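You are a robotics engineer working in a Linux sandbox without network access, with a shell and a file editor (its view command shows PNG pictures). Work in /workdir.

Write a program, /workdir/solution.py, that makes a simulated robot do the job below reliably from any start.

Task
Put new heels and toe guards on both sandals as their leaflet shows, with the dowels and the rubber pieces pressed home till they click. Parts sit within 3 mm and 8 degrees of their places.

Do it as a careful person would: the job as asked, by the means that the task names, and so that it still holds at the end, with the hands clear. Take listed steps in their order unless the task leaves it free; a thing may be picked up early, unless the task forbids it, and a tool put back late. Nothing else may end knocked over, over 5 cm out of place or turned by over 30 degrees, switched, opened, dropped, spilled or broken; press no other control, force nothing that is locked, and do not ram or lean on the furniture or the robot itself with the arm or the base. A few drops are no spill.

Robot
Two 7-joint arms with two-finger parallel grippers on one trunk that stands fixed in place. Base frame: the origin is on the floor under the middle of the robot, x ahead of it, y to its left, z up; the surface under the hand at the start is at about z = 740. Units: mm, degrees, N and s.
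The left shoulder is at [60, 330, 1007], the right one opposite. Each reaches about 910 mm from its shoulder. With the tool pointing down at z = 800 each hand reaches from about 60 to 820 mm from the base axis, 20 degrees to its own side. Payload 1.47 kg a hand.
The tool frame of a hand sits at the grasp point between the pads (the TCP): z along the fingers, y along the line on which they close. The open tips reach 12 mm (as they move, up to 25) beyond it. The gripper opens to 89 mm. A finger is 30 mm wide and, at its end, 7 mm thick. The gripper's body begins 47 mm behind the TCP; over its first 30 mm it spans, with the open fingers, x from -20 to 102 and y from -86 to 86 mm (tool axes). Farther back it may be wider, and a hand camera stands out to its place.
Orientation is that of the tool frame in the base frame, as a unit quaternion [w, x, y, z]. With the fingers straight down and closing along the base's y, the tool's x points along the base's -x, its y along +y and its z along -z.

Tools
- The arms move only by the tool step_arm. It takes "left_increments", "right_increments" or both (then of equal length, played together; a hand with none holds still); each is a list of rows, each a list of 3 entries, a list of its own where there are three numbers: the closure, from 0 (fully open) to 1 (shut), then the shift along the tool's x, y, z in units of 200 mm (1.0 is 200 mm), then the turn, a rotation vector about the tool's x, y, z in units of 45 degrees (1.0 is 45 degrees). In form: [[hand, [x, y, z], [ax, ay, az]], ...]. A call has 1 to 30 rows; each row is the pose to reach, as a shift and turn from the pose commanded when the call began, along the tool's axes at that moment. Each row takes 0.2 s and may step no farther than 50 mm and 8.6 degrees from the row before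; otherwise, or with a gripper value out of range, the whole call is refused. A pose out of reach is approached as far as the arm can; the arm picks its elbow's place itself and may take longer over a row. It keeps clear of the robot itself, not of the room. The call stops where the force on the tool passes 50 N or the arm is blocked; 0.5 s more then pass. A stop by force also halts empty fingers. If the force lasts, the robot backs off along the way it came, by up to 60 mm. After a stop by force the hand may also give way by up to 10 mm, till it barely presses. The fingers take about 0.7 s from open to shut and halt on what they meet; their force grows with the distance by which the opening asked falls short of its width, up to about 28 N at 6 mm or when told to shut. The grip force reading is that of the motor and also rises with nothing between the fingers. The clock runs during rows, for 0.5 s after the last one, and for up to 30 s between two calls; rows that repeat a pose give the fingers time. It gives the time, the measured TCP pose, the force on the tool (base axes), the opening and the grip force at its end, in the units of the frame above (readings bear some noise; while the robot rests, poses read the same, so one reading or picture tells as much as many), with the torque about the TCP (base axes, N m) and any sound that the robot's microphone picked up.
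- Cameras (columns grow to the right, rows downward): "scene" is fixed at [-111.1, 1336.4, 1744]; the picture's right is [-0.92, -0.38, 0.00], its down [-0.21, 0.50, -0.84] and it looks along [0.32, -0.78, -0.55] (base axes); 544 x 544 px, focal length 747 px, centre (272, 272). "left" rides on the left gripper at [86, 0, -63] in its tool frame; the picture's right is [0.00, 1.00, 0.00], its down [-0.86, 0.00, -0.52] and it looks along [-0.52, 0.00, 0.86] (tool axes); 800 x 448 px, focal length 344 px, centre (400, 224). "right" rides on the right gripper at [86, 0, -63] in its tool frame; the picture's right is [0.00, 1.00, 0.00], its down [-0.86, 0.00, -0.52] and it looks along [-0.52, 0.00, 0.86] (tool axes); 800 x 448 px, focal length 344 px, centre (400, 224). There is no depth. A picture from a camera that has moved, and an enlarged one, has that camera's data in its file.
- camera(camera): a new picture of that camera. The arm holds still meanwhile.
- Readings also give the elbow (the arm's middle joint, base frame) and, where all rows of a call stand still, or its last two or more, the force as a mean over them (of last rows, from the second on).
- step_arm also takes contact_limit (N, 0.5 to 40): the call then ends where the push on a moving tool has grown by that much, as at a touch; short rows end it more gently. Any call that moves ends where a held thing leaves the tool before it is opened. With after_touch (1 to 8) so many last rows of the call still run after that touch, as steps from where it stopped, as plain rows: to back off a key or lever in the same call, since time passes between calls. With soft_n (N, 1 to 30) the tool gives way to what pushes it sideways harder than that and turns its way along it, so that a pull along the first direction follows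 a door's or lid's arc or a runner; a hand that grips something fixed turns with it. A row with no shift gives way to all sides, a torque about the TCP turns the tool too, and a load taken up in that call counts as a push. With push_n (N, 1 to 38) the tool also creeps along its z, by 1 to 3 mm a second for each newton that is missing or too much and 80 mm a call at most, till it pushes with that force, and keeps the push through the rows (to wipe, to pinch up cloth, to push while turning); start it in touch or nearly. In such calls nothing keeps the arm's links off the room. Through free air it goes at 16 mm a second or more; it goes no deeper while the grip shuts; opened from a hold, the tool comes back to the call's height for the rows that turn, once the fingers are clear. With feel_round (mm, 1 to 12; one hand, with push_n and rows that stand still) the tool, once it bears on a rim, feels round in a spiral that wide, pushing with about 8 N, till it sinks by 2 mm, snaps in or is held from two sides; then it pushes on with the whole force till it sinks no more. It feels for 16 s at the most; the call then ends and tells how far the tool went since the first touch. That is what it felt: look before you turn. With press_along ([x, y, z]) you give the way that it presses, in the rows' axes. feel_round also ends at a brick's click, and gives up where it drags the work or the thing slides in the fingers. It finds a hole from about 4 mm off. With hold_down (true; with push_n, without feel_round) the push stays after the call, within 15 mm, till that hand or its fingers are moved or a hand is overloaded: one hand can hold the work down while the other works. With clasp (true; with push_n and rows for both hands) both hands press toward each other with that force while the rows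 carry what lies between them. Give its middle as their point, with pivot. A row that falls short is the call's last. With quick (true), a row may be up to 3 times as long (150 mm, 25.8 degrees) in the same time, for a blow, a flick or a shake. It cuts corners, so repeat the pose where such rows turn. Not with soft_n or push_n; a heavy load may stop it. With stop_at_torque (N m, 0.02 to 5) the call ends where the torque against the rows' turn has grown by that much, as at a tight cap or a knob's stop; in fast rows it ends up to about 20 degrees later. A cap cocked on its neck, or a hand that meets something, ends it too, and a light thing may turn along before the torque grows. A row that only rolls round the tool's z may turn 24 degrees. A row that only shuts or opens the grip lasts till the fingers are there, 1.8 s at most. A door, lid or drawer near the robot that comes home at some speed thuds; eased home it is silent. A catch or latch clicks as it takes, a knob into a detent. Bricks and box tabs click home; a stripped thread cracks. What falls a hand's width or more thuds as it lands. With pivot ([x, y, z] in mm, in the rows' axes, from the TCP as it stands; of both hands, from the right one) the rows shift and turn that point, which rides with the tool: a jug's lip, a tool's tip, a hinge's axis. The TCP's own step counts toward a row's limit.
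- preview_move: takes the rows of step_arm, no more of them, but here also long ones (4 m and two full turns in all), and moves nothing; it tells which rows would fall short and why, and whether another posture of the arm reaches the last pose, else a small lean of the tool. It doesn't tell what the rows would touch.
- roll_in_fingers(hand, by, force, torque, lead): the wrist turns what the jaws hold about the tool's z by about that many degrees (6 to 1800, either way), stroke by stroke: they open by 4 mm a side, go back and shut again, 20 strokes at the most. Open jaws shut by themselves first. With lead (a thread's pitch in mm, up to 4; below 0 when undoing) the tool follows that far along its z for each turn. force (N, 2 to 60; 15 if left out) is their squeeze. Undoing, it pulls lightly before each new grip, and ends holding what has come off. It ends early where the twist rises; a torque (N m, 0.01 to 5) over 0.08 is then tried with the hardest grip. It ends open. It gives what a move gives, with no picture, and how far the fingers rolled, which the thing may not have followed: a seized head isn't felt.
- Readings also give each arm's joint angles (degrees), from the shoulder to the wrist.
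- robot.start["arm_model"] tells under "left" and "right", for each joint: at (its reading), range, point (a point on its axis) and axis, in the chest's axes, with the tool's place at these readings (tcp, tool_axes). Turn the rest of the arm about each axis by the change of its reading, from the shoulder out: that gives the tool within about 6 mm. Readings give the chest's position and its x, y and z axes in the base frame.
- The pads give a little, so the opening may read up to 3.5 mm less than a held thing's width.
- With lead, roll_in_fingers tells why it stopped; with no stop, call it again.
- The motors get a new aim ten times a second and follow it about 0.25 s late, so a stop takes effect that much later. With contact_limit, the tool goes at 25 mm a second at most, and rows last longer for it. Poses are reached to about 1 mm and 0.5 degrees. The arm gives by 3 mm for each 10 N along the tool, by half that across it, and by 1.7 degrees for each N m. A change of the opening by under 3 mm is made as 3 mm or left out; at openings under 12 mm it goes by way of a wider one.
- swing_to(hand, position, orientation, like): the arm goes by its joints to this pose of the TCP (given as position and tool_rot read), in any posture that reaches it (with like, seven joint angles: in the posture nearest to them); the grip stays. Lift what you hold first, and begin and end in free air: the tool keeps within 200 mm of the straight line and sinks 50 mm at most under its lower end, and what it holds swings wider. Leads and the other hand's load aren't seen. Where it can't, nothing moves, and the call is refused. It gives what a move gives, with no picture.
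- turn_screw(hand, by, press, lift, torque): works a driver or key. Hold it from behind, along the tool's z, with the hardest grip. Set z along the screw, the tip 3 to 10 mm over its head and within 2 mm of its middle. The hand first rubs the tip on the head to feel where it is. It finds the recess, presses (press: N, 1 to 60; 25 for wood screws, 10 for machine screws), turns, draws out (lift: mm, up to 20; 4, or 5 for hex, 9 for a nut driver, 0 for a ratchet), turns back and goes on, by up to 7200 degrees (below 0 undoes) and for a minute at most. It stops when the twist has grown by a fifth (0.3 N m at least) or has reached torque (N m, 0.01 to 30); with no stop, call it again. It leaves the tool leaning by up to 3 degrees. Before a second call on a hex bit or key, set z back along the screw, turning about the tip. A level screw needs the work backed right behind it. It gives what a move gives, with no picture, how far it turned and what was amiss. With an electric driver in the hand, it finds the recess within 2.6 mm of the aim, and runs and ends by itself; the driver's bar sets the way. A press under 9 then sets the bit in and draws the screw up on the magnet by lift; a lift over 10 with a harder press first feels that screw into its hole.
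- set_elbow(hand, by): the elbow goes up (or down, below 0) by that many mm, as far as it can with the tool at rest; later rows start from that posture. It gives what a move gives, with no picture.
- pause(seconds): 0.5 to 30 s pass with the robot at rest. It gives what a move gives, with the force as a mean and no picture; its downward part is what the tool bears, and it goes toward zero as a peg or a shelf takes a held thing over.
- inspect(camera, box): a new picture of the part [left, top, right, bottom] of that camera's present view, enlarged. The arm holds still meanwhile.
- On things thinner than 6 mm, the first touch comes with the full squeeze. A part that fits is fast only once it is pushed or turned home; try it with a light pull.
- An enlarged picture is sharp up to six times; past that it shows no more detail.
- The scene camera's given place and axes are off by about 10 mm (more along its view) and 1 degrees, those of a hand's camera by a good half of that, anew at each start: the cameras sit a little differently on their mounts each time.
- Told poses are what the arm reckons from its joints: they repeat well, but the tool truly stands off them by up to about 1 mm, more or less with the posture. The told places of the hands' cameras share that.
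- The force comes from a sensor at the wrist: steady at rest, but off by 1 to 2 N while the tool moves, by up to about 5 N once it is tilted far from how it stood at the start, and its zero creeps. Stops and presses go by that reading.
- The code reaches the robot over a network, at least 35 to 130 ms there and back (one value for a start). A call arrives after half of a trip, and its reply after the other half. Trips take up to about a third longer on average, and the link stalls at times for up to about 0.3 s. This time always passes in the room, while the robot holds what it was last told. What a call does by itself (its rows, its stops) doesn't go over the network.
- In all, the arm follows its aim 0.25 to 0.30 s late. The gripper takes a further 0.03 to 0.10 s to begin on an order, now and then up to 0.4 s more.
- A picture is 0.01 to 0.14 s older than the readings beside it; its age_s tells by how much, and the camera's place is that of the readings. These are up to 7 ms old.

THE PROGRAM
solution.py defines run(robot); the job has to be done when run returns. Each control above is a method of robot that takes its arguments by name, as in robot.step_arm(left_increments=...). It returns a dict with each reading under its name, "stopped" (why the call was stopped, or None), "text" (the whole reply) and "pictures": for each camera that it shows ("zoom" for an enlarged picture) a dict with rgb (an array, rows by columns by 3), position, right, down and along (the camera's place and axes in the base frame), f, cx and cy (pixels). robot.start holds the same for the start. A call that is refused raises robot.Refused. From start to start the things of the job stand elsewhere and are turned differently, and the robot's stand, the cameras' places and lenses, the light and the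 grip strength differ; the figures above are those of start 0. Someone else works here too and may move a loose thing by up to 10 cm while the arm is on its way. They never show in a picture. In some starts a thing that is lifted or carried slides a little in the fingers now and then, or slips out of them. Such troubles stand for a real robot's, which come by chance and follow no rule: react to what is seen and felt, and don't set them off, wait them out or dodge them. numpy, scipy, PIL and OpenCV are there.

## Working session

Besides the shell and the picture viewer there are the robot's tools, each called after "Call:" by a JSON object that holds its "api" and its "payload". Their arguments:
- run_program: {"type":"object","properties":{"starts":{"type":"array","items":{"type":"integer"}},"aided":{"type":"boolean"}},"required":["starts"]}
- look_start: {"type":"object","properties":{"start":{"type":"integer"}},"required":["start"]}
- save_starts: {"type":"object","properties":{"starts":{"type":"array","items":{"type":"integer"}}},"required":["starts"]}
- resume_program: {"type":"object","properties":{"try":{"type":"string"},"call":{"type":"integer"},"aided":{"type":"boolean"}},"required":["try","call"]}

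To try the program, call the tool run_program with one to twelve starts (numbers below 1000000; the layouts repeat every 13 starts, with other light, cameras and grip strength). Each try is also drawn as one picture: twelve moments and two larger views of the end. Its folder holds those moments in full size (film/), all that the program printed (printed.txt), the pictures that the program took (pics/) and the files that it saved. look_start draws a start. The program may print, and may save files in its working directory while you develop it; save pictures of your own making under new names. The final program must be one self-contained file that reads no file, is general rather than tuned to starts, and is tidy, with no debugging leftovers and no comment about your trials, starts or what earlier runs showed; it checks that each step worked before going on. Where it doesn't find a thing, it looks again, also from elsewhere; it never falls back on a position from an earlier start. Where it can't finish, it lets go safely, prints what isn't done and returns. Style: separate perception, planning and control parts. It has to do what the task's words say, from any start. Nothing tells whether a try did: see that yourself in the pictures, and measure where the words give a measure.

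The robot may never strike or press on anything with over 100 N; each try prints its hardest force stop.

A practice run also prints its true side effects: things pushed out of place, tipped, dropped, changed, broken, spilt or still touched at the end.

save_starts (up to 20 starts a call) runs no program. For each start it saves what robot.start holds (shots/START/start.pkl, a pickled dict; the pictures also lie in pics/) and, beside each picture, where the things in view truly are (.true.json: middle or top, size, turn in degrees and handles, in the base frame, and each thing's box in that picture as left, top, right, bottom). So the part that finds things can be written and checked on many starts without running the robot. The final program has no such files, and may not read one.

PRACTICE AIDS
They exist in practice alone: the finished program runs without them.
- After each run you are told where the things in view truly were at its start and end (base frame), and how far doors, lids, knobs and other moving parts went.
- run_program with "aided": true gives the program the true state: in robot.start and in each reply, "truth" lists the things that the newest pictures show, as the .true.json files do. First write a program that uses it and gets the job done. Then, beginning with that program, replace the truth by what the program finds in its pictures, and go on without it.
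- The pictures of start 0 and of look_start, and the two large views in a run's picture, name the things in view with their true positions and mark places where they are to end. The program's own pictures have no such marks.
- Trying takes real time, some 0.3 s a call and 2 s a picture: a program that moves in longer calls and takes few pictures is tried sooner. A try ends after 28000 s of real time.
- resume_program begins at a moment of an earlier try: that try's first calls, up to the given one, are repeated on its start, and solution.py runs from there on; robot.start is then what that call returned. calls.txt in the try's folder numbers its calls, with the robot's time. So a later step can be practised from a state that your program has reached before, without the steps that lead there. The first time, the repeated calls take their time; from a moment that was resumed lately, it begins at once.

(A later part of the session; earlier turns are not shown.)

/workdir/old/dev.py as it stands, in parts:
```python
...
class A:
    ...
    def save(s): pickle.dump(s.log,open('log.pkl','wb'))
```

Call:
{"api": "run_program", "payload": {"starts": [300,301,302,303,304,305,306,307,308,309,310,312], "aided": false}}

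```text
start 300: the program ran to its end; ended at 540 s after 325 calls; force stops 0; side effects: none; picture: runs/028_start300/film.png
truly, at the start (base frame, mm): heel lift middle [409.0, 157.0, 744.0], turned -111.0 degrees; heel block middle [502.0, 147.0, 755.0], turned -82.0 degrees; heel lift middle [414.0, 245.0, 744.0], turned 16.0 degrees; heel block middle [649.0, 150.0, 755.0], turned 63.0 degrees; dowel middle [379.0, 59.0, 773.0], turned -104.0 degrees; dowel middle [368.0, 15.0, 773.0], turned -104.0 degrees; heel tip middle [541.0, -199.0, 745.0], turned -105.0 degrees; toe guard middle [427.0, -142.0, 745.0], turned -93.0 degrees; dowel middle [357.0, -28.0, 773.0], turned -104.0 degrees; dowel middle [346.0, -72.0, 773.0], turned -104.0 degrees; heel tip middle [662.0, -207.0, 745.0], turned 156.0 degrees; toe guard middle [462.0, -232.0, 745.0], turned 86.0 degrees; dowel block middle [362.0, -7.0, 751.0], turned -104.0 degrees; battery pack middle [400.0, 350.0, 751.0], turned -90.0 degrees; phone middle [510.0, 350.0, 779.0], turned -90.0 degrees; foam cover middle [580.0, 315.0, 766.0], turned -90.0 degrees
truly, at the end (base frame, mm): heel lift middle [478.0, 49.0, 819.0], turned -90.0 degrees; heel block middle [478.0, 49.0, 838.0], turned -90.0 degrees; heel lift middle [478.0, -71.0, 819.0], turned -90.0 degrees; heel block middle [479.0, -70.0, 838.0], turned -91.0 degrees; dowel middle [480.0, -81.0, 831.0], turned -90.0 degrees; dowel middle [480.0, -59.0, 831.0], turned -90.0 degrees; heel tip middle [479.0, 50.0, 859.0], turned -90.0 degrees; toe guard middle [659.0, -70.0, 858.0], turned -90.0 degrees; dowel middle [480.0, 39.0, 831.0], turned -90.0 degrees; dowel middle [480.0, 61.0, 831.0], turned -90.0 degrees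; heel tip middle [479.0, -70.0, 859.0], turned -90.0 degrees; toe guard middle [659.0, 50.0, 858.0], turned -90.0 degrees; microphone middle [580.0, 395.0, 786.0], turned -90.0 degrees; phone middle [510.0, 350.0, 779.0], turned -90.0 degrees; ring light base middle [540.0, 550.0, 756.0], turned -90.0 degrees; battery pack middle [400.0, 350.0, 751.0], turned -90.0 degrees
All parts are on.

start 301: the program ran to its end; ended at 641 s after 366 calls; force stops 0; side effects: none; picture: runs/028_start301/film.png
truly, at the start (base frame, mm): heel lift middle [379.0, 217.0, 744.0], turned 148.0 degrees; heel block middle [592.0, 195.0, 755.0], turned 135.0 degrees; heel lift middle [433.0, 131.0, 744.0], turned -78.0 degrees; heel block middle [682.0, 188.0, 755.0], turned -150.0 degrees; dowel middle [339.0, 90.0, 773.0], turned -88.0 degrees; dowel middle [340.0, 45.0, 773.0], turned -88.0 degrees; heel tip middle [694.0, -233.0, 745.0], turned -1.0 degrees; toe guard middle [525.0, -217.0, 745.0], turned 176.0 degrees; dowel middle [342.0, 0.0, 773.0], turned -88.0 degrees; dowel middle [343.0, -45.0, 773.0], turned -88.0 degrees; heel tip middle [449.0, -179.0, 745.0], turned 147.0 degrees; toe guard middle [598.0, -209.0, 745.0], turned -123.0 degrees; phone middle [510.0, 350.0, 779.0], turned -90.0 degrees; battery pack middle [400.0, 350.0, 751.0], turned -90.0 degrees; foam cover middle [580.0, 315.0, 766.0], turned -90.0 degrees; dowel block middle [341.0, 22.0, 751.0], turned -88.0 degrees
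truly, at the end (base frame, mm): heel lift middle [478.0, -71.0, 819.0], turned -90.0 degrees; heel block middle [479.0, -71.0, 838.0], turned -91.0 degrees; heel lift middle [478.0, 50.0, 819.0], turned -90.0 degrees; heel block middle [478.0, 49.0, 838.0], turned -90.0 degrees; dowel middle [480.0, -81.0, 831.0], turned -90.0 degrees; dowel middle [480.0, -59.0, 831.0], turned -90.0 degrees; dowel middle [480.0, 39.0, 831.0], turned -90.0 degrees; dowel middle [480.0, 61.0, 831.0], turned -90.0 degrees; heel tip middle [479.0, 50.0, 859.0], turned -90.0 degrees; microphone middle [580.0, 395.0, 786.0], turned -90.0 degrees; phone middle [510.0, 350.0, 779.0], turned -90.0 degrees; ring light base middle [540.0, 550.0, 756.0], turned -90.0 degrees; battery pack middle [400.0, 350.0, 751.0], turned -90.0 degrees; lower pole middle [650.0, 395.0, 789.0], turned -90.0 degrees; ring light parts board middle [580.0, 350.0, 752.0], turned -90.0 degrees; foam cover middle [580.0, 315.0, 766.0], turned -90.0 degrees
heel block on the right sandal: it left the fingers
heel block on the right sandal: the heel block is no longer where it was
All parts are on.

start 302: the program ran to its end; ended at 727 s after 373 calls; force stops 0; side effects: none; picture: runs/028_start302/film.png
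truly, at the start (base frame, mm): heel lift middle [255.0, 199.0, 744.0], turned -8.0 degrees; heel block middle [482.0, 148.0, 755.0], turned 5.0 degrees; heel lift middle [379.0, 177.0, 744.0], turned -39.0 degrees; heel block middle [563.0, 202.0, 755.0], turned -173.0 degrees; dowel middle [318.0, 78.0, 773.0], turned -91.0 degrees; dowel middle [317.0, 33.0, 773.0], turned -91.0 degrees; heel tip middle [405.0, -239.0, 745.0], turned -154.0 degrees; toe guard middle [236.0, -128.0, 745.0], turned -98.0 degrees; dowel middle [316.0, -12.0, 773.0], turned -91.0 degrees; dowel middle [315.0, -57.0, 773.0], turned -91.0 degrees; heel tip middle [587.0, -197.0, 745.0], turned 40.0 degrees; toe guard middle [497.0, -188.0, 745.0], turned -83.0 degrees; phone middle [410.0, 350.0, 779.0], turned -90.0 degrees; foam cover middle [480.0, 315.0, 766.0], turned -90.0 degrees; upper pole middle [550.0, 305.0, 781.0], turned -90.0 degrees; microphone middle [480.0, 395.0, 786.0], turned -90.0 degrees
truly, at the end (base frame, mm): heel lift middle [255.0, 199.0, 744.0], turned -8.0 degrees; heel block middle [482.0, 148.0, 755.0], turned 5.0 degrees; heel lift middle [378.0, 50.0, 819.0], turned -90.0 degrees; heel block middle [379.0, 50.0, 838.0], turned -91.0 degrees; dowel middle [357.0, -29.0, 755.0], turned -166.0 degrees; dowel middle [380.0, -58.0, 831.0], turned -165.0 degrees; heel tip middle [379.0, 50.0, 859.0], turned -90.0 degrees; toe guard middle [559.0, -70.0, 858.0], turned -90.0 degrees; heel tip middle [587.0, -197.0, 745.0], turned 40.0 degrees; toe guard middle [560.0, 50.0, 858.0], turned -90.0 degrees; microphone middle [480.0, 395.0, 786.0], turned -90.0 degrees; ring light base middle [440.0, 550.0, 756.0], turned -90.0 degrees; lower pole middle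 [550.0, 395.0, 789.0], turned -90.0 degrees; phone middle [410.0, 350.0, 779.0], turned -90.0 degrees; ring light parts board middle [480.0, 350.0, 752.0], turned -90.0 degrees; foam cover middle [480.0, 315.0, 766.0], turned -90.0 degrees
dowel on the right sandal: it left the fingers
dowel on the right sandal: no dowel is to be seen where a hand can take it
dowel on the right sandal: no dowel is to be seen where a hand can take it
dowel on the right sandal: no dowel is to be seen where a hand can take it
dowel on the right sandal: no dowel is to be seen where a hand can take it
dowel on the right sandal: no dowel is to be seen where a hand can take it
dowel on the right sandal: no dowel is to be seen where a hand can take it
Not done: dowel on the right sandal, heel lift on the right sandal, heel block on the right sandal, heel tip on the right sandal

start 303: the program ran to its end; ended at 555 s after 330 calls; force stops 0; side effects: none; picture: runs/028_start303/film.png
truly, at the start (base frame, mm): heel lift middle [293.0, 190.0, 744.0], turned -168.0 degrees; heel block middle [314.0, 276.0, 755.0], turned -95.0 degrees; heel lift middle [392.0, 253.0, 744.0], turned -90.0 degrees; heel block middle [493.0, 219.0, 755.0], turned -14.0 degrees; dowel middle [294.0, 97.0, 773.0], turned -86.0 degrees; dowel middle [298.0, 52.0, 773.0], turned -86.0 degrees; heel tip middle [381.0, -164.0, 745.0], turned 6.0 degrees; toe guard middle [276.0, -119.0, 745.0], turned -1.0 degrees; dowel middle [301.0, 7.0, 773.0], turned -86.0 degrees; dowel middle [305.0, -38.0, 773.0], turned -86.0 degrees; heel tip middle [469.0, -132.0, 745.0], turned 152.0 degrees; toe guard middle [378.0, -94.0, 745.0], turned 44.0 degrees; foam cover middle [480.0, 365.0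, 766.0], turned -90.0 degrees; phone middle [410.0, 400.0, 779.0], turned -90.0 degrees; upper pole middle [550.0, 355.0, 781.0], turned -90.0 degrees; dowel block middle [299.0, 29.0, 751.0], turned -86.0 degrees
truly, at the end (base frame, mm): heel lift middle [378.0, 100.0, 819.0], turned -90.0 degrees; heel block middle [378.0, 99.0, 838.0], turned -89.0 degrees; heel lift middle [378.0, -20.0, 819.0], turned -90.0 degrees; heel block middle [378.0, -20.0, 838.0], turned -89.0 degrees; dowel middle [380.0, -31.0, 831.0], turned -90.0 degrees; dowel middle [380.0, -9.0, 831.0], turned -90.0 degrees; heel tip middle [379.0, -20.0, 859.0], turned -90.0 degrees; toe guard middle [560.0, 100.0, 858.0], turned -90.0 degrees; dowel middle [380.0, 89.0, 831.0], turned -90.0 degrees; dowel middle [380.0, 111.0, 831.0], turned -90.0 degrees; heel tip middle [379.0, 100.0, 859.0], turned -90.0 degrees; toe guard middle [559.0, -20.0, 858.0], turned -90.0 degrees; microphone middle [480.0, 445.0, 786.0], turned -90.0 degrees; phone middle [410.0, 400.0, 779.0], turned -90.0 degrees; lower pole middle [550.0, 445.0, 789.0], turned -90.0 degrees; foam cover middle [480.0, 365.0, 766.0], turned -90.0 degrees
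All parts are on.

start 304: the program ran to its end; ended at 574 s after 353 calls; force stops 0; side effects: none; picture: runs/028_start304/film.png
truly, at the start (base frame, mm): heel lift middle [274.0, 200.0, 744.0], turned 146.0 degrees; heel block middle [434.0, 188.0, 755.0], turned -91.0 degrees; heel lift middle [359.0, 160.0, 744.0], turned -89.0 degrees; heel block middle [573.0, 168.0, 755.0], turned -13.0 degrees; dowel middle [240.0, 63.0, 773.0], turned -94.0 degrees; dowel middle [237.0, 18.0, 773.0], turned -94.0 degrees; heel tip middle [403.0, -169.0, 745.0], turned -63.0 degrees; toe guard middle [251.0, -148.0, 745.0], turned 101.0 degrees; dowel middle [234.0, -27.0, 773.0], turned -94.0 degrees; dowel middle [231.0, -72.0, 773.0], turned -94.0 degrees; heel tip middle [566.0, -180.0, 745.0], turned -26.0 degrees; toe guard middle [323.0, -146.0, 745.0], turned -2.0 degrees; phone middle [410.0, 350.0, 779.0], turned -90.0 degrees; foam cover middle [480.0, 315.0, 766.0], turned -90.0 degrees; upper pole middle [550.0, 305.0, 781.0], turned -90.0 degrees; microphone middle [480.0, 395.0, 786.0], turned -90.0 degrees
truly, at the end (base frame, mm): heel lift middle [378.0, 49.0, 819.0], turned -90.0 degrees; heel block middle [379.0, 50.0, 838.0], turned -90.0 degrees; heel lift middle [378.0, -71.0, 819.0], turned -90.0 degrees; heel block middle [379.0, -70.0, 838.0], turned -91.0 degrees; dowel middle [380.0, -81.0, 831.0], turned -90.0 degrees; dowel middle [380.0, -59.0, 831.0], turned -90.0 degrees; heel tip middle [379.0, 50.0, 859.0], turned -90.0 degrees; toe guard middle [560.0, 50.0, 858.0], turned -90.0 degrees; dowel middle [380.0, 39.0, 831.0], turned -90.0 degrees; dowel middle [380.0, 61.0, 831.0], turned -90.0 degrees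; heel tip middle [379.0, -70.0, 859.0], turned -90.0 degrees; toe guard middle [559.0, -70.0, 858.0], turned -90.0 degrees; microphone middle [480.0, 395.0, 786.0], turned -90.0 degrees; ring light base middle [440.0, 550.0, 756.0], turned -90.0 degrees; lower pole middle [550.0, 395.0, 789.0], turned -90.0 degrees; phone middle [410.0, 350.0, 779.0], turned -90.0 degrees
All parts are on.

start 305: the program ran to its end; ended at 521 s after 323 calls; force stops 0; side effects: none; picture: runs/028_start305/film.png
truly, at the start (base frame, mm): heel lift middle [311.0, 53.0, 744.0], turned 71.0 degrees; heel block middle [421.0, 50.0, 755.0], turned -122.0 degrees; heel lift middle [302.0, 151.0, 744.0], turned -147.0 degrees; heel block middle [509.0, 54.0, 755.0], turned -85.0 degrees; dowel middle [281.0, -21.0, 773.0], turned -78.0 degrees; dowel middle [291.0, -65.0, 773.0], turned -78.0 degrees; heel tip middle [431.0, -300.0, 745.0], turned -149.0 degrees; toe guard middle [290.0, -293.0, 745.0], turned -155.0 degrees; dowel middle [300.0, -109.0, 773.0], turned -78.0 degrees; dowel middle [310.0, -153.0, 773.0], turned -78.0 degrees; heel tip middle [529.0, -291.0, 745.0], turned -140.0 degrees; toe guard middle [358.0, -264.0, 745.0], turned -91.0 degrees; phone middle [410.0, 250.0, 779.0], turned -90.0 degrees; foam cover middle [480.0, 215.0, 766.0], turned -90.0 degrees; dowel block middle [296.0, -87.0, 751.0], turned -78.0 degrees; microphone middle [480.0, 295.0, 786.0], turned -90.0 degrees
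truly, at the end (base frame, mm): heel lift middle [379.0, -50.0, 819.0], turned -90.0 degrees; heel block middle [379.0, -51.0, 838.0], turned -91.0 degrees; heel lift middle [378.0, -170.0, 819.0], turned -90.0 degrees; heel block middle [378.0, -171.0, 838.0], turned -89.0 degrees; dowel middle [380.0, -181.0, 831.0], turned -91.0 degrees; dowel middle [380.0, -159.0, 831.0], turned -90.0 degrees; heel tip middle [379.0, -170.0, 859.0], turned -90.0 degrees; toe guard middle [559.0, -170.0, 858.0], turned -90.0 degrees; heel tip middle [379.0, -50.0, 859.0], turned -90.0 degrees; toe guard middle [559.0, -50.0, 858.0], turned -90.0 degrees; ring light base middle [440.0, 450.0, 756.0], turned -90.0 degrees; microphone middle [480.0, 295.0, 786.0], turned -90.0 degrees; lower pole middle [550.0, 295.0, 789.0], turned -90.0 degrees; ring light leaflet middle [734.0, 450.0, 873.0], turned -90.0 degrees; phone middle [410.0, 250.0, 779.0], turned -90.0 degrees; ring light parts board middle [480.0, 250.0, 752.0], turned -90.0 degrees
All parts are on.

start 306: the program ran to its end; ended at 1237 s after 584 calls; force stops 0; side effects: none; picture: runs/028_start306/film.png
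truly, at the start (base frame, mm): heel lift middle [288.0, 195.0, 744.0], turned -5.0 degrees; heel block middle [599.0, 174.0, 755.0], turned 64.0 degrees; heel lift middle [413.0, 206.0, 744.0], turned -115.0 degrees; heel block middle [623.0, 266.0, 755.0], turned -161.0 degrees; dowel middle [338.0, 109.0, 773.0], turned -92.0 degrees; dowel middle [337.0, 64.0, 773.0], turned -92.0 degrees; heel tip middle [444.0, -113.0, 745.0], turned 6.0 degrees; toe guard middle [362.0, -167.0, 745.0], turned -1.0 degrees; dowel middle [335.0, 19.0, 773.0], turned -92.0 degrees; dowel middle [334.0, -26.0, 773.0], turned -92.0 degrees; heel tip middle [562.0, -160.0, 745.0], turned 62.0 degrees; toe guard middle [290.0, -88.0, 745.0], turned -87.0 degrees; dowel block middle [336.0, 42.0, 751.0], turned -92.0 degrees; phone middle [460.0, 400.0, 779.0], turned -90.0 degrees; foam cover middle [530.0, 365.0, 766.0], turned -90.0 degrees; battery pack middle [350.0, 400.0, 751.0], turned -90.0 degrees
truly, at the end (base frame, mm): heel lift middle [428.0, 100.0, 819.0], turned -90.0 degrees; heel block middle [429.0, 100.0, 838.0], turned -90.0 degrees; heel lift middle [429.0, -20.0, 819.0], turned -90.0 degrees; heel block middle [429.0, -20.0, 838.0], turned -89.0 degrees; dowel middle [430.0, -31.0, 831.0], turned -90.0 degrees; dowel middle [430.0, -9.0, 831.0], turned -90.0 degrees; heel tip middle [429.0, -20.0, 859.0], turned -90.0 degrees; toe guard middle [610.0, 100.0, 858.0], turned -90.0 degrees; dowel middle [430.0, 89.0, 831.0], turned -91.0 degrees; dowel middle [430.0, 111.0, 831.0], turned -90.0 degrees; heel tip middle [429.0, 100.0, 859.0], turned -90.0 degrees; toe guard middle [609.0, -20.0, 858.0], turned -90.0 degrees; microphone middle [530.0, 445.0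, 786.0], turned -90.0 degrees; phone middle [460.0, 400.0, 779.0], turned -90.0 degrees; ring light base middle [490.0, 600.0, 756.0], turned -90.0 degrees; foam cover middle [530.0, 365.0, 766.0], turned -90.0 degrees
heel lift on the left sandal: it left the fingers
heel lift on the left sandal: it left the fingers
heel lift on the left sandal: something is in the fingers' way to the heel lift
heel lift on the left sandal: something is in the fingers' way to the heel lift
heel lift on the left sandal: it left the fingers
heel lift on the right sandal: it left the fingers
heel lift on the right sandal: it left the fingers
heel lift on the right sandal: it left the fingers
All parts are on.

start 307: the program ran to its end; ended at 852 s after 449 calls; force stops 0; side effects: none; picture: runs/028_start307/film.png
truly, at the start (base frame, mm): heel lift middle [297.0, 138.0, 744.0], turned 92.0 degrees; heel block middle [447.0, 193.0, 755.0], turned 112.0 degrees; heel lift middle [327.0, 247.0, 744.0], turned -177.0 degrees; heel block middle [546.0, 137.0, 755.0], turned 129.0 degrees; dowel middle [288.0, 52.0, 773.0], turned -97.0 degrees; dowel middle [283.0, 7.0, 773.0], turned -97.0 degrees; heel tip middle [627.0, -229.0, 745.0], turned 98.0 degrees; toe guard middle [448.0, -182.0, 745.0], turned 40.0 degrees; dowel middle [277.0, -38.0, 773.0], turned -97.0 degrees; dowel middle [271.0, -82.0, 773.0], turned -97.0 degrees; heel tip middle [532.0, -148.0, 745.0], turned -117.0 degrees; toe guard middle [551.0, -219.0, 745.0], turned -169.0 degrees; phone middle [410.0, 350.0, 779.0], turned -90.0 degrees; foam cover middle [480.0, 315.0, 766.0], turned -90.0 degrees; upper pole middle [550.0, 305.0, 781.0], turned -90.0 degrees; microphone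 middle [480.0, 395.0, 786.0], turned -90.0 degrees
truly, at the end (base frame, mm): heel lift middle [378.0, 50.0, 819.0], turned -90.0 degrees; heel block middle [379.0, 49.0, 838.0], turned -90.0 degrees; heel lift middle [379.0, -71.0, 819.0], turned -90.0 degrees; heel block middle [379.0, -70.0, 838.0], turned -90.0 degrees; dowel middle [380.0, -81.0, 831.0], turned -90.0 degrees; dowel middle [380.0, -59.0, 831.0], turned -90.0 degrees; heel tip middle [379.0, 50.0, 859.0], turned -90.0 degrees; toe guard middle [559.0, -70.0, 858.0], turned -91.0 degrees; dowel middle [380.0, 39.0, 831.0], turned -90.0 degrees; dowel middle [380.0, 61.0, 831.0], turned -90.0 degrees; heel tip middle [379.0, -70.0, 859.0], turned -90.0 degrees; toe guard middle [560.0, 50.0, 858.0], turned -90.0 degrees; microphone middle [480.0, 395.0, 786.0], turned -90.0 degrees; ring light base middle [440.0, 550.0, 756.0], turned -90.0 degrees; lower pole middle [550.0, 395.0, 789.0], turned -90.0 degrees; phone middle [410.0, 350.0, 779.0], turned -90.0 degrees
heel lift on the left sandal: it left the fingers
heel lift on the left sandal: it left the fingers
heel lift on the right sandal: it left the fingers
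heel lift on the right sandal: it left the fingers
All parts are on.

start 308: the program ran to its end; ended at 520 s after 323 calls; force stops 0; side effects: none; picture: runs/028_start308/film.png
truly, at the start (base frame, mm): heel lift middle [301.0, 238.0, 744.0], turned 65.0 degrees; heel block middle [263.0, 154.0, 755.0], turned -77.0 degrees; heel lift middle [349.0, 148.0, 744.0], turned -135.0 degrees; heel block middle [453.0, 181.0, 755.0], turned -29.0 degrees; dowel middle [274.0, 65.0, 773.0], turned -89.0 degrees; dowel middle [275.0, 20.0, 773.0], turned -89.0 degrees; heel tip middle [457.0, -218.0, 745.0], turned -25.0 degrees; toe guard middle [242.0, -155.0, 745.0], turned 36.0 degrees; dowel middle [276.0, -25.0, 773.0], turned -89.0 degrees; dowel middle [277.0, -70.0, 773.0], turned -89.0 degrees; heel tip middle [543.0, -191.0, 745.0], turned 16.0 degrees; toe guard middle [327.0, -185.0, 745.0], turned -174.0 degrees; phone middle [410.0, 350.0, 779.0], turned -90.0 degrees; foam cover middle [480.0, 315.0, 766.0], turned -90.0 degrees; upper pole middle [550.0, 305.0, 781.0], turned -90.0 degrees; microphone middle [480.0, 395.0, 786.0], turned -90.0 degrees
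truly, at the end (base frame, mm): heel lift middle [378.0, 50.0, 819.0], turned -90.0 degrees; heel block middle [378.0, -70.0, 838.0], turned -90.0 degrees; heel lift middle [378.0, -70.0, 819.0], turned -91.0 degrees; heel block middle [378.0, 50.0, 838.0], turned -90.0 degrees; dowel middle [380.0, -81.0, 831.0], turned -90.0 degrees; dowel middle [380.0, -59.0, 831.0], turned -90.0 degrees; heel tip middle [379.0, 50.0, 859.0], turned -90.0 degrees; toe guard middle [559.0, -70.0, 858.0], turned -90.0 degrees; dowel middle [380.0, 39.0, 831.0], turned -90.0 degrees; dowel middle [380.0, 61.0, 831.0], turned -90.0 degrees; heel tip middle [379.0, -70.0, 859.0], turned -90.0 degrees; toe guard middle [560.0, 50.0, 858.0], turned -90.0 degrees; microphone middle [480.0, 395.0, 786.0], turned -90.0 degrees; ring light base middle [440.0, 550.0, 756.0], turned -90.0 degrees; lower pole middle [550.0, 395.0, 789.0], turned -90.0 degrees; phone middle [410.0, 350.0, 779.0], turned -90.0 degrees
All parts are on.

start 309: the program ran to its end; ended at 556 s after 332 calls; force stops 0; side effects: none; picture: runs/028_start309/film.png
truly, at the start (base frame, mm): heel lift middle [413.0, 109.0, 744.0], turned -138.0 degrees; heel block middle [555.0, 119.0, 755.0], turned 125.0 degrees; heel lift middle [439.0, 203.0, 744.0], turned -84.0 degrees; heel block middle [708.0, 104.0, 755.0], turned 108.0 degrees; dowel middle [425.0, 7.0, 773.0], turned -90.0 degrees; dowel middle [425.0, -38.0, 773.0], turned -90.0 degrees; heel tip middle [685.0, -199.0, 745.0], turned 52.0 degrees; toe guard middle [426.0, -190.0, 745.0], turned -149.0 degrees; dowel middle [425.0, -83.0, 773.0], turned -90.0 degrees; dowel middle [425.0, -128.0, 773.0], turned -90.0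 degrees; heel tip middle [638.0, -284.0, 745.0], turned 40.0 degrees; toe guard middle [512.0, -253.0, 745.0], turned -149.0 degrees; dowel block middle [425.0, -60.0, 751.0], turned -90.0 degrees; battery pack middle [450.0, 300.0, 751.0], turned -90.0 degrees; phone middle [560.0, 300.0, 779.0], turned -90.0 degrees; foam cover middle [630.0, 265.0, 766.0], turned -90.0 degrees
truly, at the end (base frame, mm): heel lift middle [529.0, 0.0, 819.0], turned -90.0 degrees; heel block middle [529.0, 0.0, 838.0], turned -90.0 degrees; heel lift middle [529.0, -121.0, 819.0], turned -90.0 degrees; heel block middle [529.0, -120.0, 838.0], turned -90.0 degrees; dowel middle [530.0, -131.0, 831.0], turned -90.0 degrees; dowel middle [530.0, -109.0, 831.0], turned -90.0 degrees; heel tip middle [529.0, -120.0, 859.0], turned -90.0 degrees; toe guard middle [709.0, -120.0, 858.0], turned -90.0 degrees; dowel middle [530.0, -11.0, 831.0], turned -90.0 degrees; dowel middle [530.0, 11.0, 831.0], turned -90.0 degrees; heel tip middle [529.0, 0.0, 859.0], turned -90.0 degrees; ring light base middle [590.0, 500.0, 756.0], turned -90.0 degrees; phone arm middle [456.0, 691.0, 753.0], turned -90.0 degrees; phone middle [560.0, 300.0, 779.0], turned -90.0 degrees; microphone middle [630.0, 345.0, 786.0], turned -90.0 degrees; battery pack middle [450.0, 300.0, 751.0], turned -90.0 degrees
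All parts are on.

start 310: the program ran to its end; ended at 685 s after 373 calls; force stops 0; side effects: none; picture: runs/028_start310/film.png
truly, at the start (base frame, mm): heel lift middle [263.0, 295.0, 744.0], turned 97.0 degrees; heel block middle [412.0, 199.0, 755.0], turned 41.0 degrees; heel lift middle [300.0, 200.0, 744.0], turned -21.0 degrees; heel block middle [537.0, 200.0, 755.0], turned 87.0 degrees; dowel middle [290.0, 70.0, 773.0], turned -89.0 degrees; dowel middle [291.0, 25.0, 773.0], turned -89.0 degrees; heel tip middle [487.0, -157.0, 745.0], turned 85.0 degrees; toe guard middle [248.0, -133.0, 745.0], turned -146.0 degrees; dowel middle [292.0, -20.0, 773.0], turned -89.0 degrees; dowel middle [293.0, -65.0, 773.0], turned -89.0 degrees; heel tip middle [564.0, -160.0, 745.0], turned 158.0 degrees; toe guard middle [326.0, -130.0, 745.0], turned -92.0 degrees; phone middle [410.0, 400.0, 779.0], turned -90.0 degrees; foam cover middle [480.0, 365.0, 766.0], turned -90.0 degrees; microphone middle [480.0, 445.0, 786.0], turned -90.0 degrees; battery pack middle [300.0, 400.0, 751.0], turned -90.0 degrees
truly, at the end (base frame, mm): heel lift middle [378.0, -21.0, 819.0], turned -89.0 degrees; heel block middle [378.0, -19.0, 838.0], turned -90.0 degrees; heel lift middle [378.0, 99.0, 819.0], turned -90.0 degrees; heel block middle [379.0, 100.0, 838.0], turned -90.0 degrees; dowel middle [380.0, -9.0, 831.0], turned -90.0 degrees; dowel middle [380.0, 89.0, 831.0], turned -90.0 degrees; heel tip middle [379.0, -20.0, 859.0], turned -90.0 degrees; toe guard middle [559.0, -20.0, 858.0], turned -90.0 degrees; dowel middle [380.0, 111.0, 831.0], turned -90.0 degrees; dowel middle [380.0, -31.0, 831.0], turned -91.0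 degrees; heel tip middle [379.0, 100.0, 859.0], turned -90.0 degrees; toe guard middle [560.0, 100.0, 858.0], turned -90.0 degrees; foam cover middle [480.0, 365.0, 766.0], turned -90.0 degrees; ring light parts board middle [480.0, 400.0, 752.0], turned -90.0 degrees; upper pole middle [550.0, 355.0, 781.0], turned -90.0 degrees; ring light leaflet middle [734.0, 600.0, 873.0], turned -90.0 degrees
heel lift on the right sandal: it left the fingers
All parts are on.

start 312: the program ran to its end; ended at 696 s after 396 calls; force stops 0; side effects: none; picture: runs/028_start312/film.png
truly, at the start (base frame, mm): heel lift middle [288.0, 224.0, 744.0], turned -175.0 degrees; heel block middle [456.0, 162.0, 755.0], turned 76.0 degrees; heel lift middle [375.0, 205.0, 744.0], turned -89.0 degrees; heel block middle [554.0, 141.0, 755.0], turned -158.0 degrees; dowel middle [287.0, 84.0, 773.0], turned -107.0 degrees; dowel middle [274.0, 41.0, 773.0], turned -107.0 degrees; heel tip middle [467.0, -194.0, 745.0], turned 81.0 degrees; toe guard middle [254.0, -150.0, 745.0], turned -116.0 degrees; dowel middle [261.0, -3.0, 773.0], turned -107.0 degrees; dowel middle [248.0, -46.0, 773.0], turned -107.0 degrees; heel tip middle [565.0, -199.0, 745.0], turned 15.0 degrees; toe guard middle [377.0, -165.0, 745.0], turned -108.0 degrees; phone middle [410.0, 350.0, 779.0], turned -90.0 degrees; foam cover middle [480.0, 315.0, 766.0], turned -90.0 degrees; upper pole middle [550.0, 305.0, 781.0], turned -90.0 degrees; microphone middle [480.0, 395.0, 786.0], turned -90.0 degrees
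truly, at the end (base frame, mm): heel lift middle [378.0, -71.0, 819.0], turned -90.0 degrees; heel block middle [378.0, 50.0, 838.0], turned -90.0 degrees; heel lift middle [378.0, 50.0, 819.0], turned -90.0 degrees; heel block middle [379.0, -70.0, 838.0], turned -90.0 degrees; heel tip middle [379.0, -70.0, 859.0], turned -90.0 degrees; toe guard middle [559.0, -70.0, 858.0], turned -90.0 degrees; heel tip middle [379.0, 50.0, 859.0], turned -90.0 degrees; toe guard middle [560.0, 50.0, 858.0], turned -90.0 degrees; ring light parts board middle [480.0, 350.0, 752.0], turned -90.0 degrees; battery pack middle [300.0, 350.0, 751.0], turned -90.0 degrees
heel tip on the left sandal: it left the fingers
heel tip on the right sandal: it left the fingers
All parts are on.
```

```bash
cd /workdir; ls runs/028_start302 runs/028_start302/pics | head -80; cat runs/028_start302/printed.txt | head; sed -n 1,400p runs/028_start302/calls.txt | cut -c1-150 | sed -n 85,150p
```

```text
runs/028_start302:
calls.txt
film
film.png
pics
printed.txt
solution.py

runs/028_start302/pics:
000_left.json
000_left.png
000_right.json
000_right.png
000_scene.json
000_scene.png
004_right.json
004_right.png
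006_right.json
006_right.png
009_right.json
009_right.png
012_right.json
012_right.png
014_right.json
014_right.png
017_right.json
017_right.png
019_right.json
019_right.png
025_left.json
025_left.png
027_left.json
027_left.png
030_left.json
030_left.png
033_left.json
033_left.png
035_left.json
035_left.png
038_left.json
038_left.png
040_left.json
040_left.png
048_left.json
048_left.png
054_left.json
054_left.png
059_left.json
059_left.png
068_left.json
068_left.png
085_left.json
085_left.png
087_left.json
087_left.png
095_left.json
095_left.png
112_left.json
112_left.png
115_left.json
115_left.png
122_left.json
122_left.png
139_left.json
139_left.png
141_left.json
141_left.png
152_left.json
152_left.png
154_left.json
154_left.png
158_left.json
158_left.png
160_left.json
160_left.png
163_left.json
163_left.png
165_left.json
165_left.png
169_left.json
dowel on the right sandal: it left the fingers
dowel on the right sandal: no dowel is to be seen where a hand can take it
dowel on the right sandal: no dowel is to be seen where a hand can take it
dowel on the right sandal: no dowel is to be seen where a hand can take it
dowel on the right sandal: no dowel is to be seen where a hand can take it
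dowel on the right sandal: no dowel is to be seen where a hand can take it
dowel on the right sandal: no dowel is to be seen where a hand can take it
Not done: dowel on the right sandal, heel lift on the right sandal, heel block on the right sandal, heel tip on the right sandal
85 162.9 s step_arm
86 163.7 s step_arm
87 164.5 s step_arm
88 165.4 s step_arm
89 166.6 s step_arm
90 167.6 s step_arm
91 169.3 s step_arm
92 169.4 s camera
93 174.4 s step_arm
94 174.4 s camera
95 175.4 s step_arm
96 179.2 s step_arm
97 180.5 s step_arm
98 181.7 s step_arm
99 186.6 s step_arm
100 186.6 s camera
101 188.8 s step_arm
102 190.9 s step_arm
103 191.8 s step_arm
104 192.6 s step_arm
105 193.4 s step_arm
106 194.3 s step_arm
107 195.1 s step_arm
108 196.0 s step_arm
109 196.9 s step_arm
110 197.8 s step_arm
111 198.8 s step_arm
112 199.6 s step_arm
113 200.9 s step_arm
114 201.9 s step_arm
115 203.5 s step_arm
116 203.6 s camera
117 207.2 s step_arm
118 207.3 s camera
119 208.3 s step_arm
120 212.1 s step_arm
121 213.2 s step_arm
122 214.4 s step_arm
123 216.8 s step_arm
124 218.4 s step_arm
125 219.6 s step_arm
126 223.3 s step_arm
127 223.4 s camera
128 229.2 s step_arm
129 229.3 s camera
130 234.5 s step_arm
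131 238.8 s step_arm
132 238.8 s camera
133 243.4 s step_arm
134 243.5 s camera
135 247.3 s step_arm
136 247.4 s camera
137 256.6 s step_arm
138 256.7 s camera
139 261.9 s step_arm
140 264.9 s step_arm
141 265.0 s camera
142 270.4 s step_arm
143 271.6 s step_arm
144 272.8 s step_arm
145 277.9 s step_arm
146 282.5 s step_arm
147 283.9 s set_elbow
148 284.9 s set_elbow
149 285.9 s set_elbow
150 286.0 s camera
```

View /workdir/runs/028_start302/film.png

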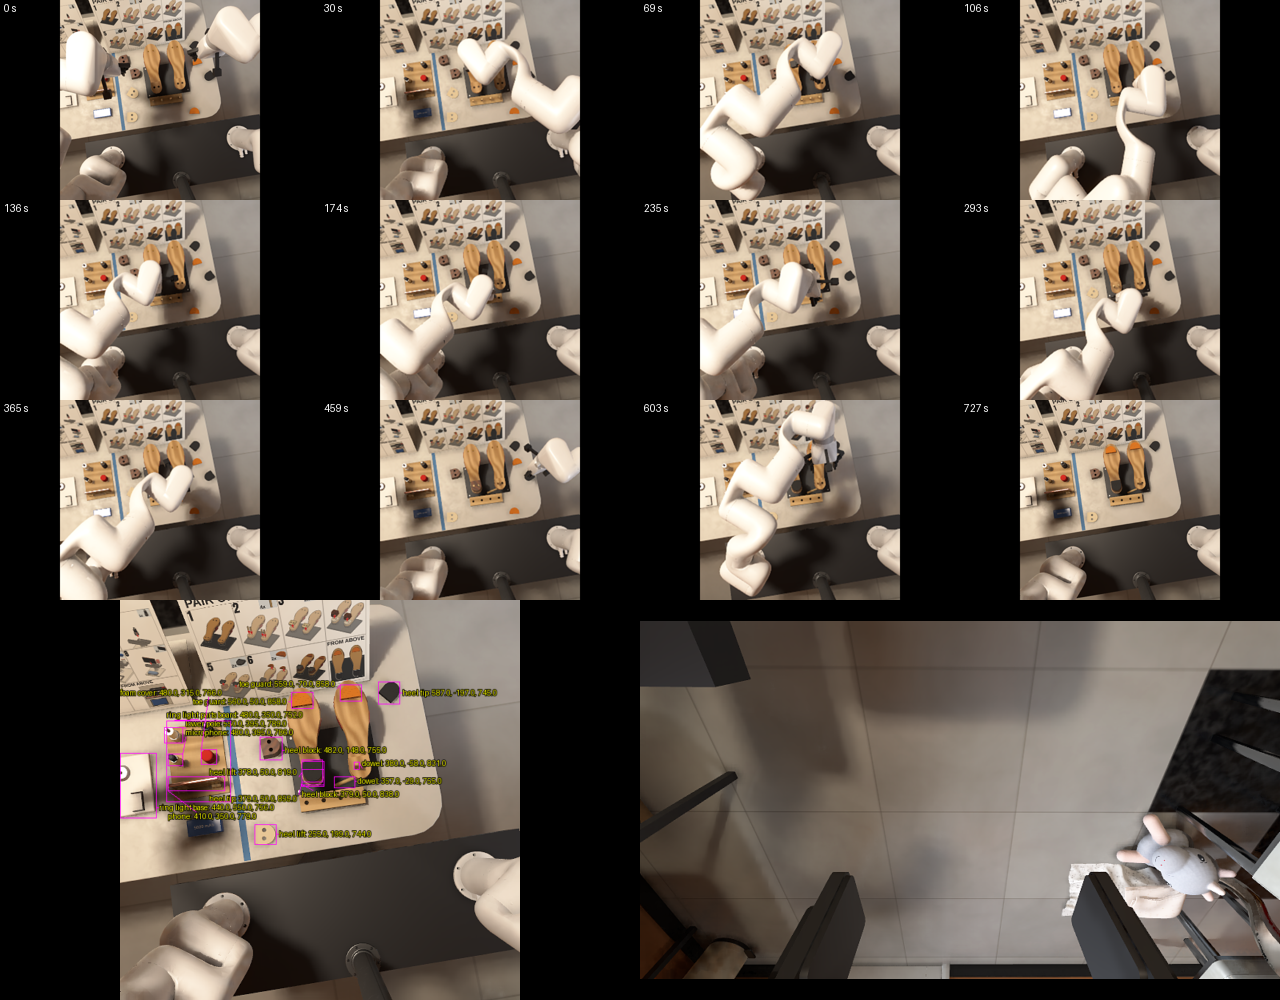

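```bash
cd /workdir; ls runs/028_start302/pics/*.png | sed 's/.*\///' | tr '\n' ' '; python3 - <<'E'
from PIL import Image
import glob
fs=[f for f in sorted(glob.glob('runs/028_start302/pics/*.png')) if 152<=int(f.split('/')[-1][:3])<=200][:9]
print(fs)
W=Image.new('RGB',(800*2,448*3))
for i,f in enumerate(fs[:6]): W.paste(Image.open(f),(800*(i%2),448*(i//2)))
W.save('/tmp/o.png')
E
```

```text
000_left.png 000_right.png 000_scene.png 004_right.png 006_right.png 009_right.png 012_right.png 014_right.png 017_right.png 019_right.png 025_left.png 027_left.png 030_left.png 033_left.png 035_left.png 038_left.png 040_left.png 048_left.png 054_left.png 059_left.png 068_left.png 085_left.png 087_left.png 095_left.png 112_left.png 115_left.png 122_left.png 139_left.png 141_left.png 152_left.png 154_left.png 158_left.png 160_left.png 163_left.png 165_left.png 169_left.png 179_left.png 185_left.png 187_left.png 189_left.png 194_left.png 204_left.png 209_left.png 212_left.png 214_left.png 219_left.png 225_left.png 232_left.png 239_left.png 244_left.png 253_left.png 260_left.png 267_right.png 273_right.png 291_right.png 295_right.png 304_right.png 324_right.png 330_right.png 337_right.png 353_right.png 355_right.png 361_left.png 363_left.png 366_left.png 368_left.png 371_left.png 378_left.png 380_left.png 382_left.png 384_left.png 387_left.png 397_left.png 401_left.png 403_left.png 406_left.png 410_left.png ['runs/028_start302/pics/152_left.png', 'runs/028_start302/pics/154_left.png', 'runs/028_start302/pics/158_left.png', 'runs/028_start302/pics/160_left.png', 'runs/028_start302/pics/163_left.png', 'runs/028_start302/pics/165_left.png', 'runs/028_start302/pics/169_left.png', 'runs/028_start302/pics/179_left.png', 'runs/028_start302/pics/185_left.png']
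```

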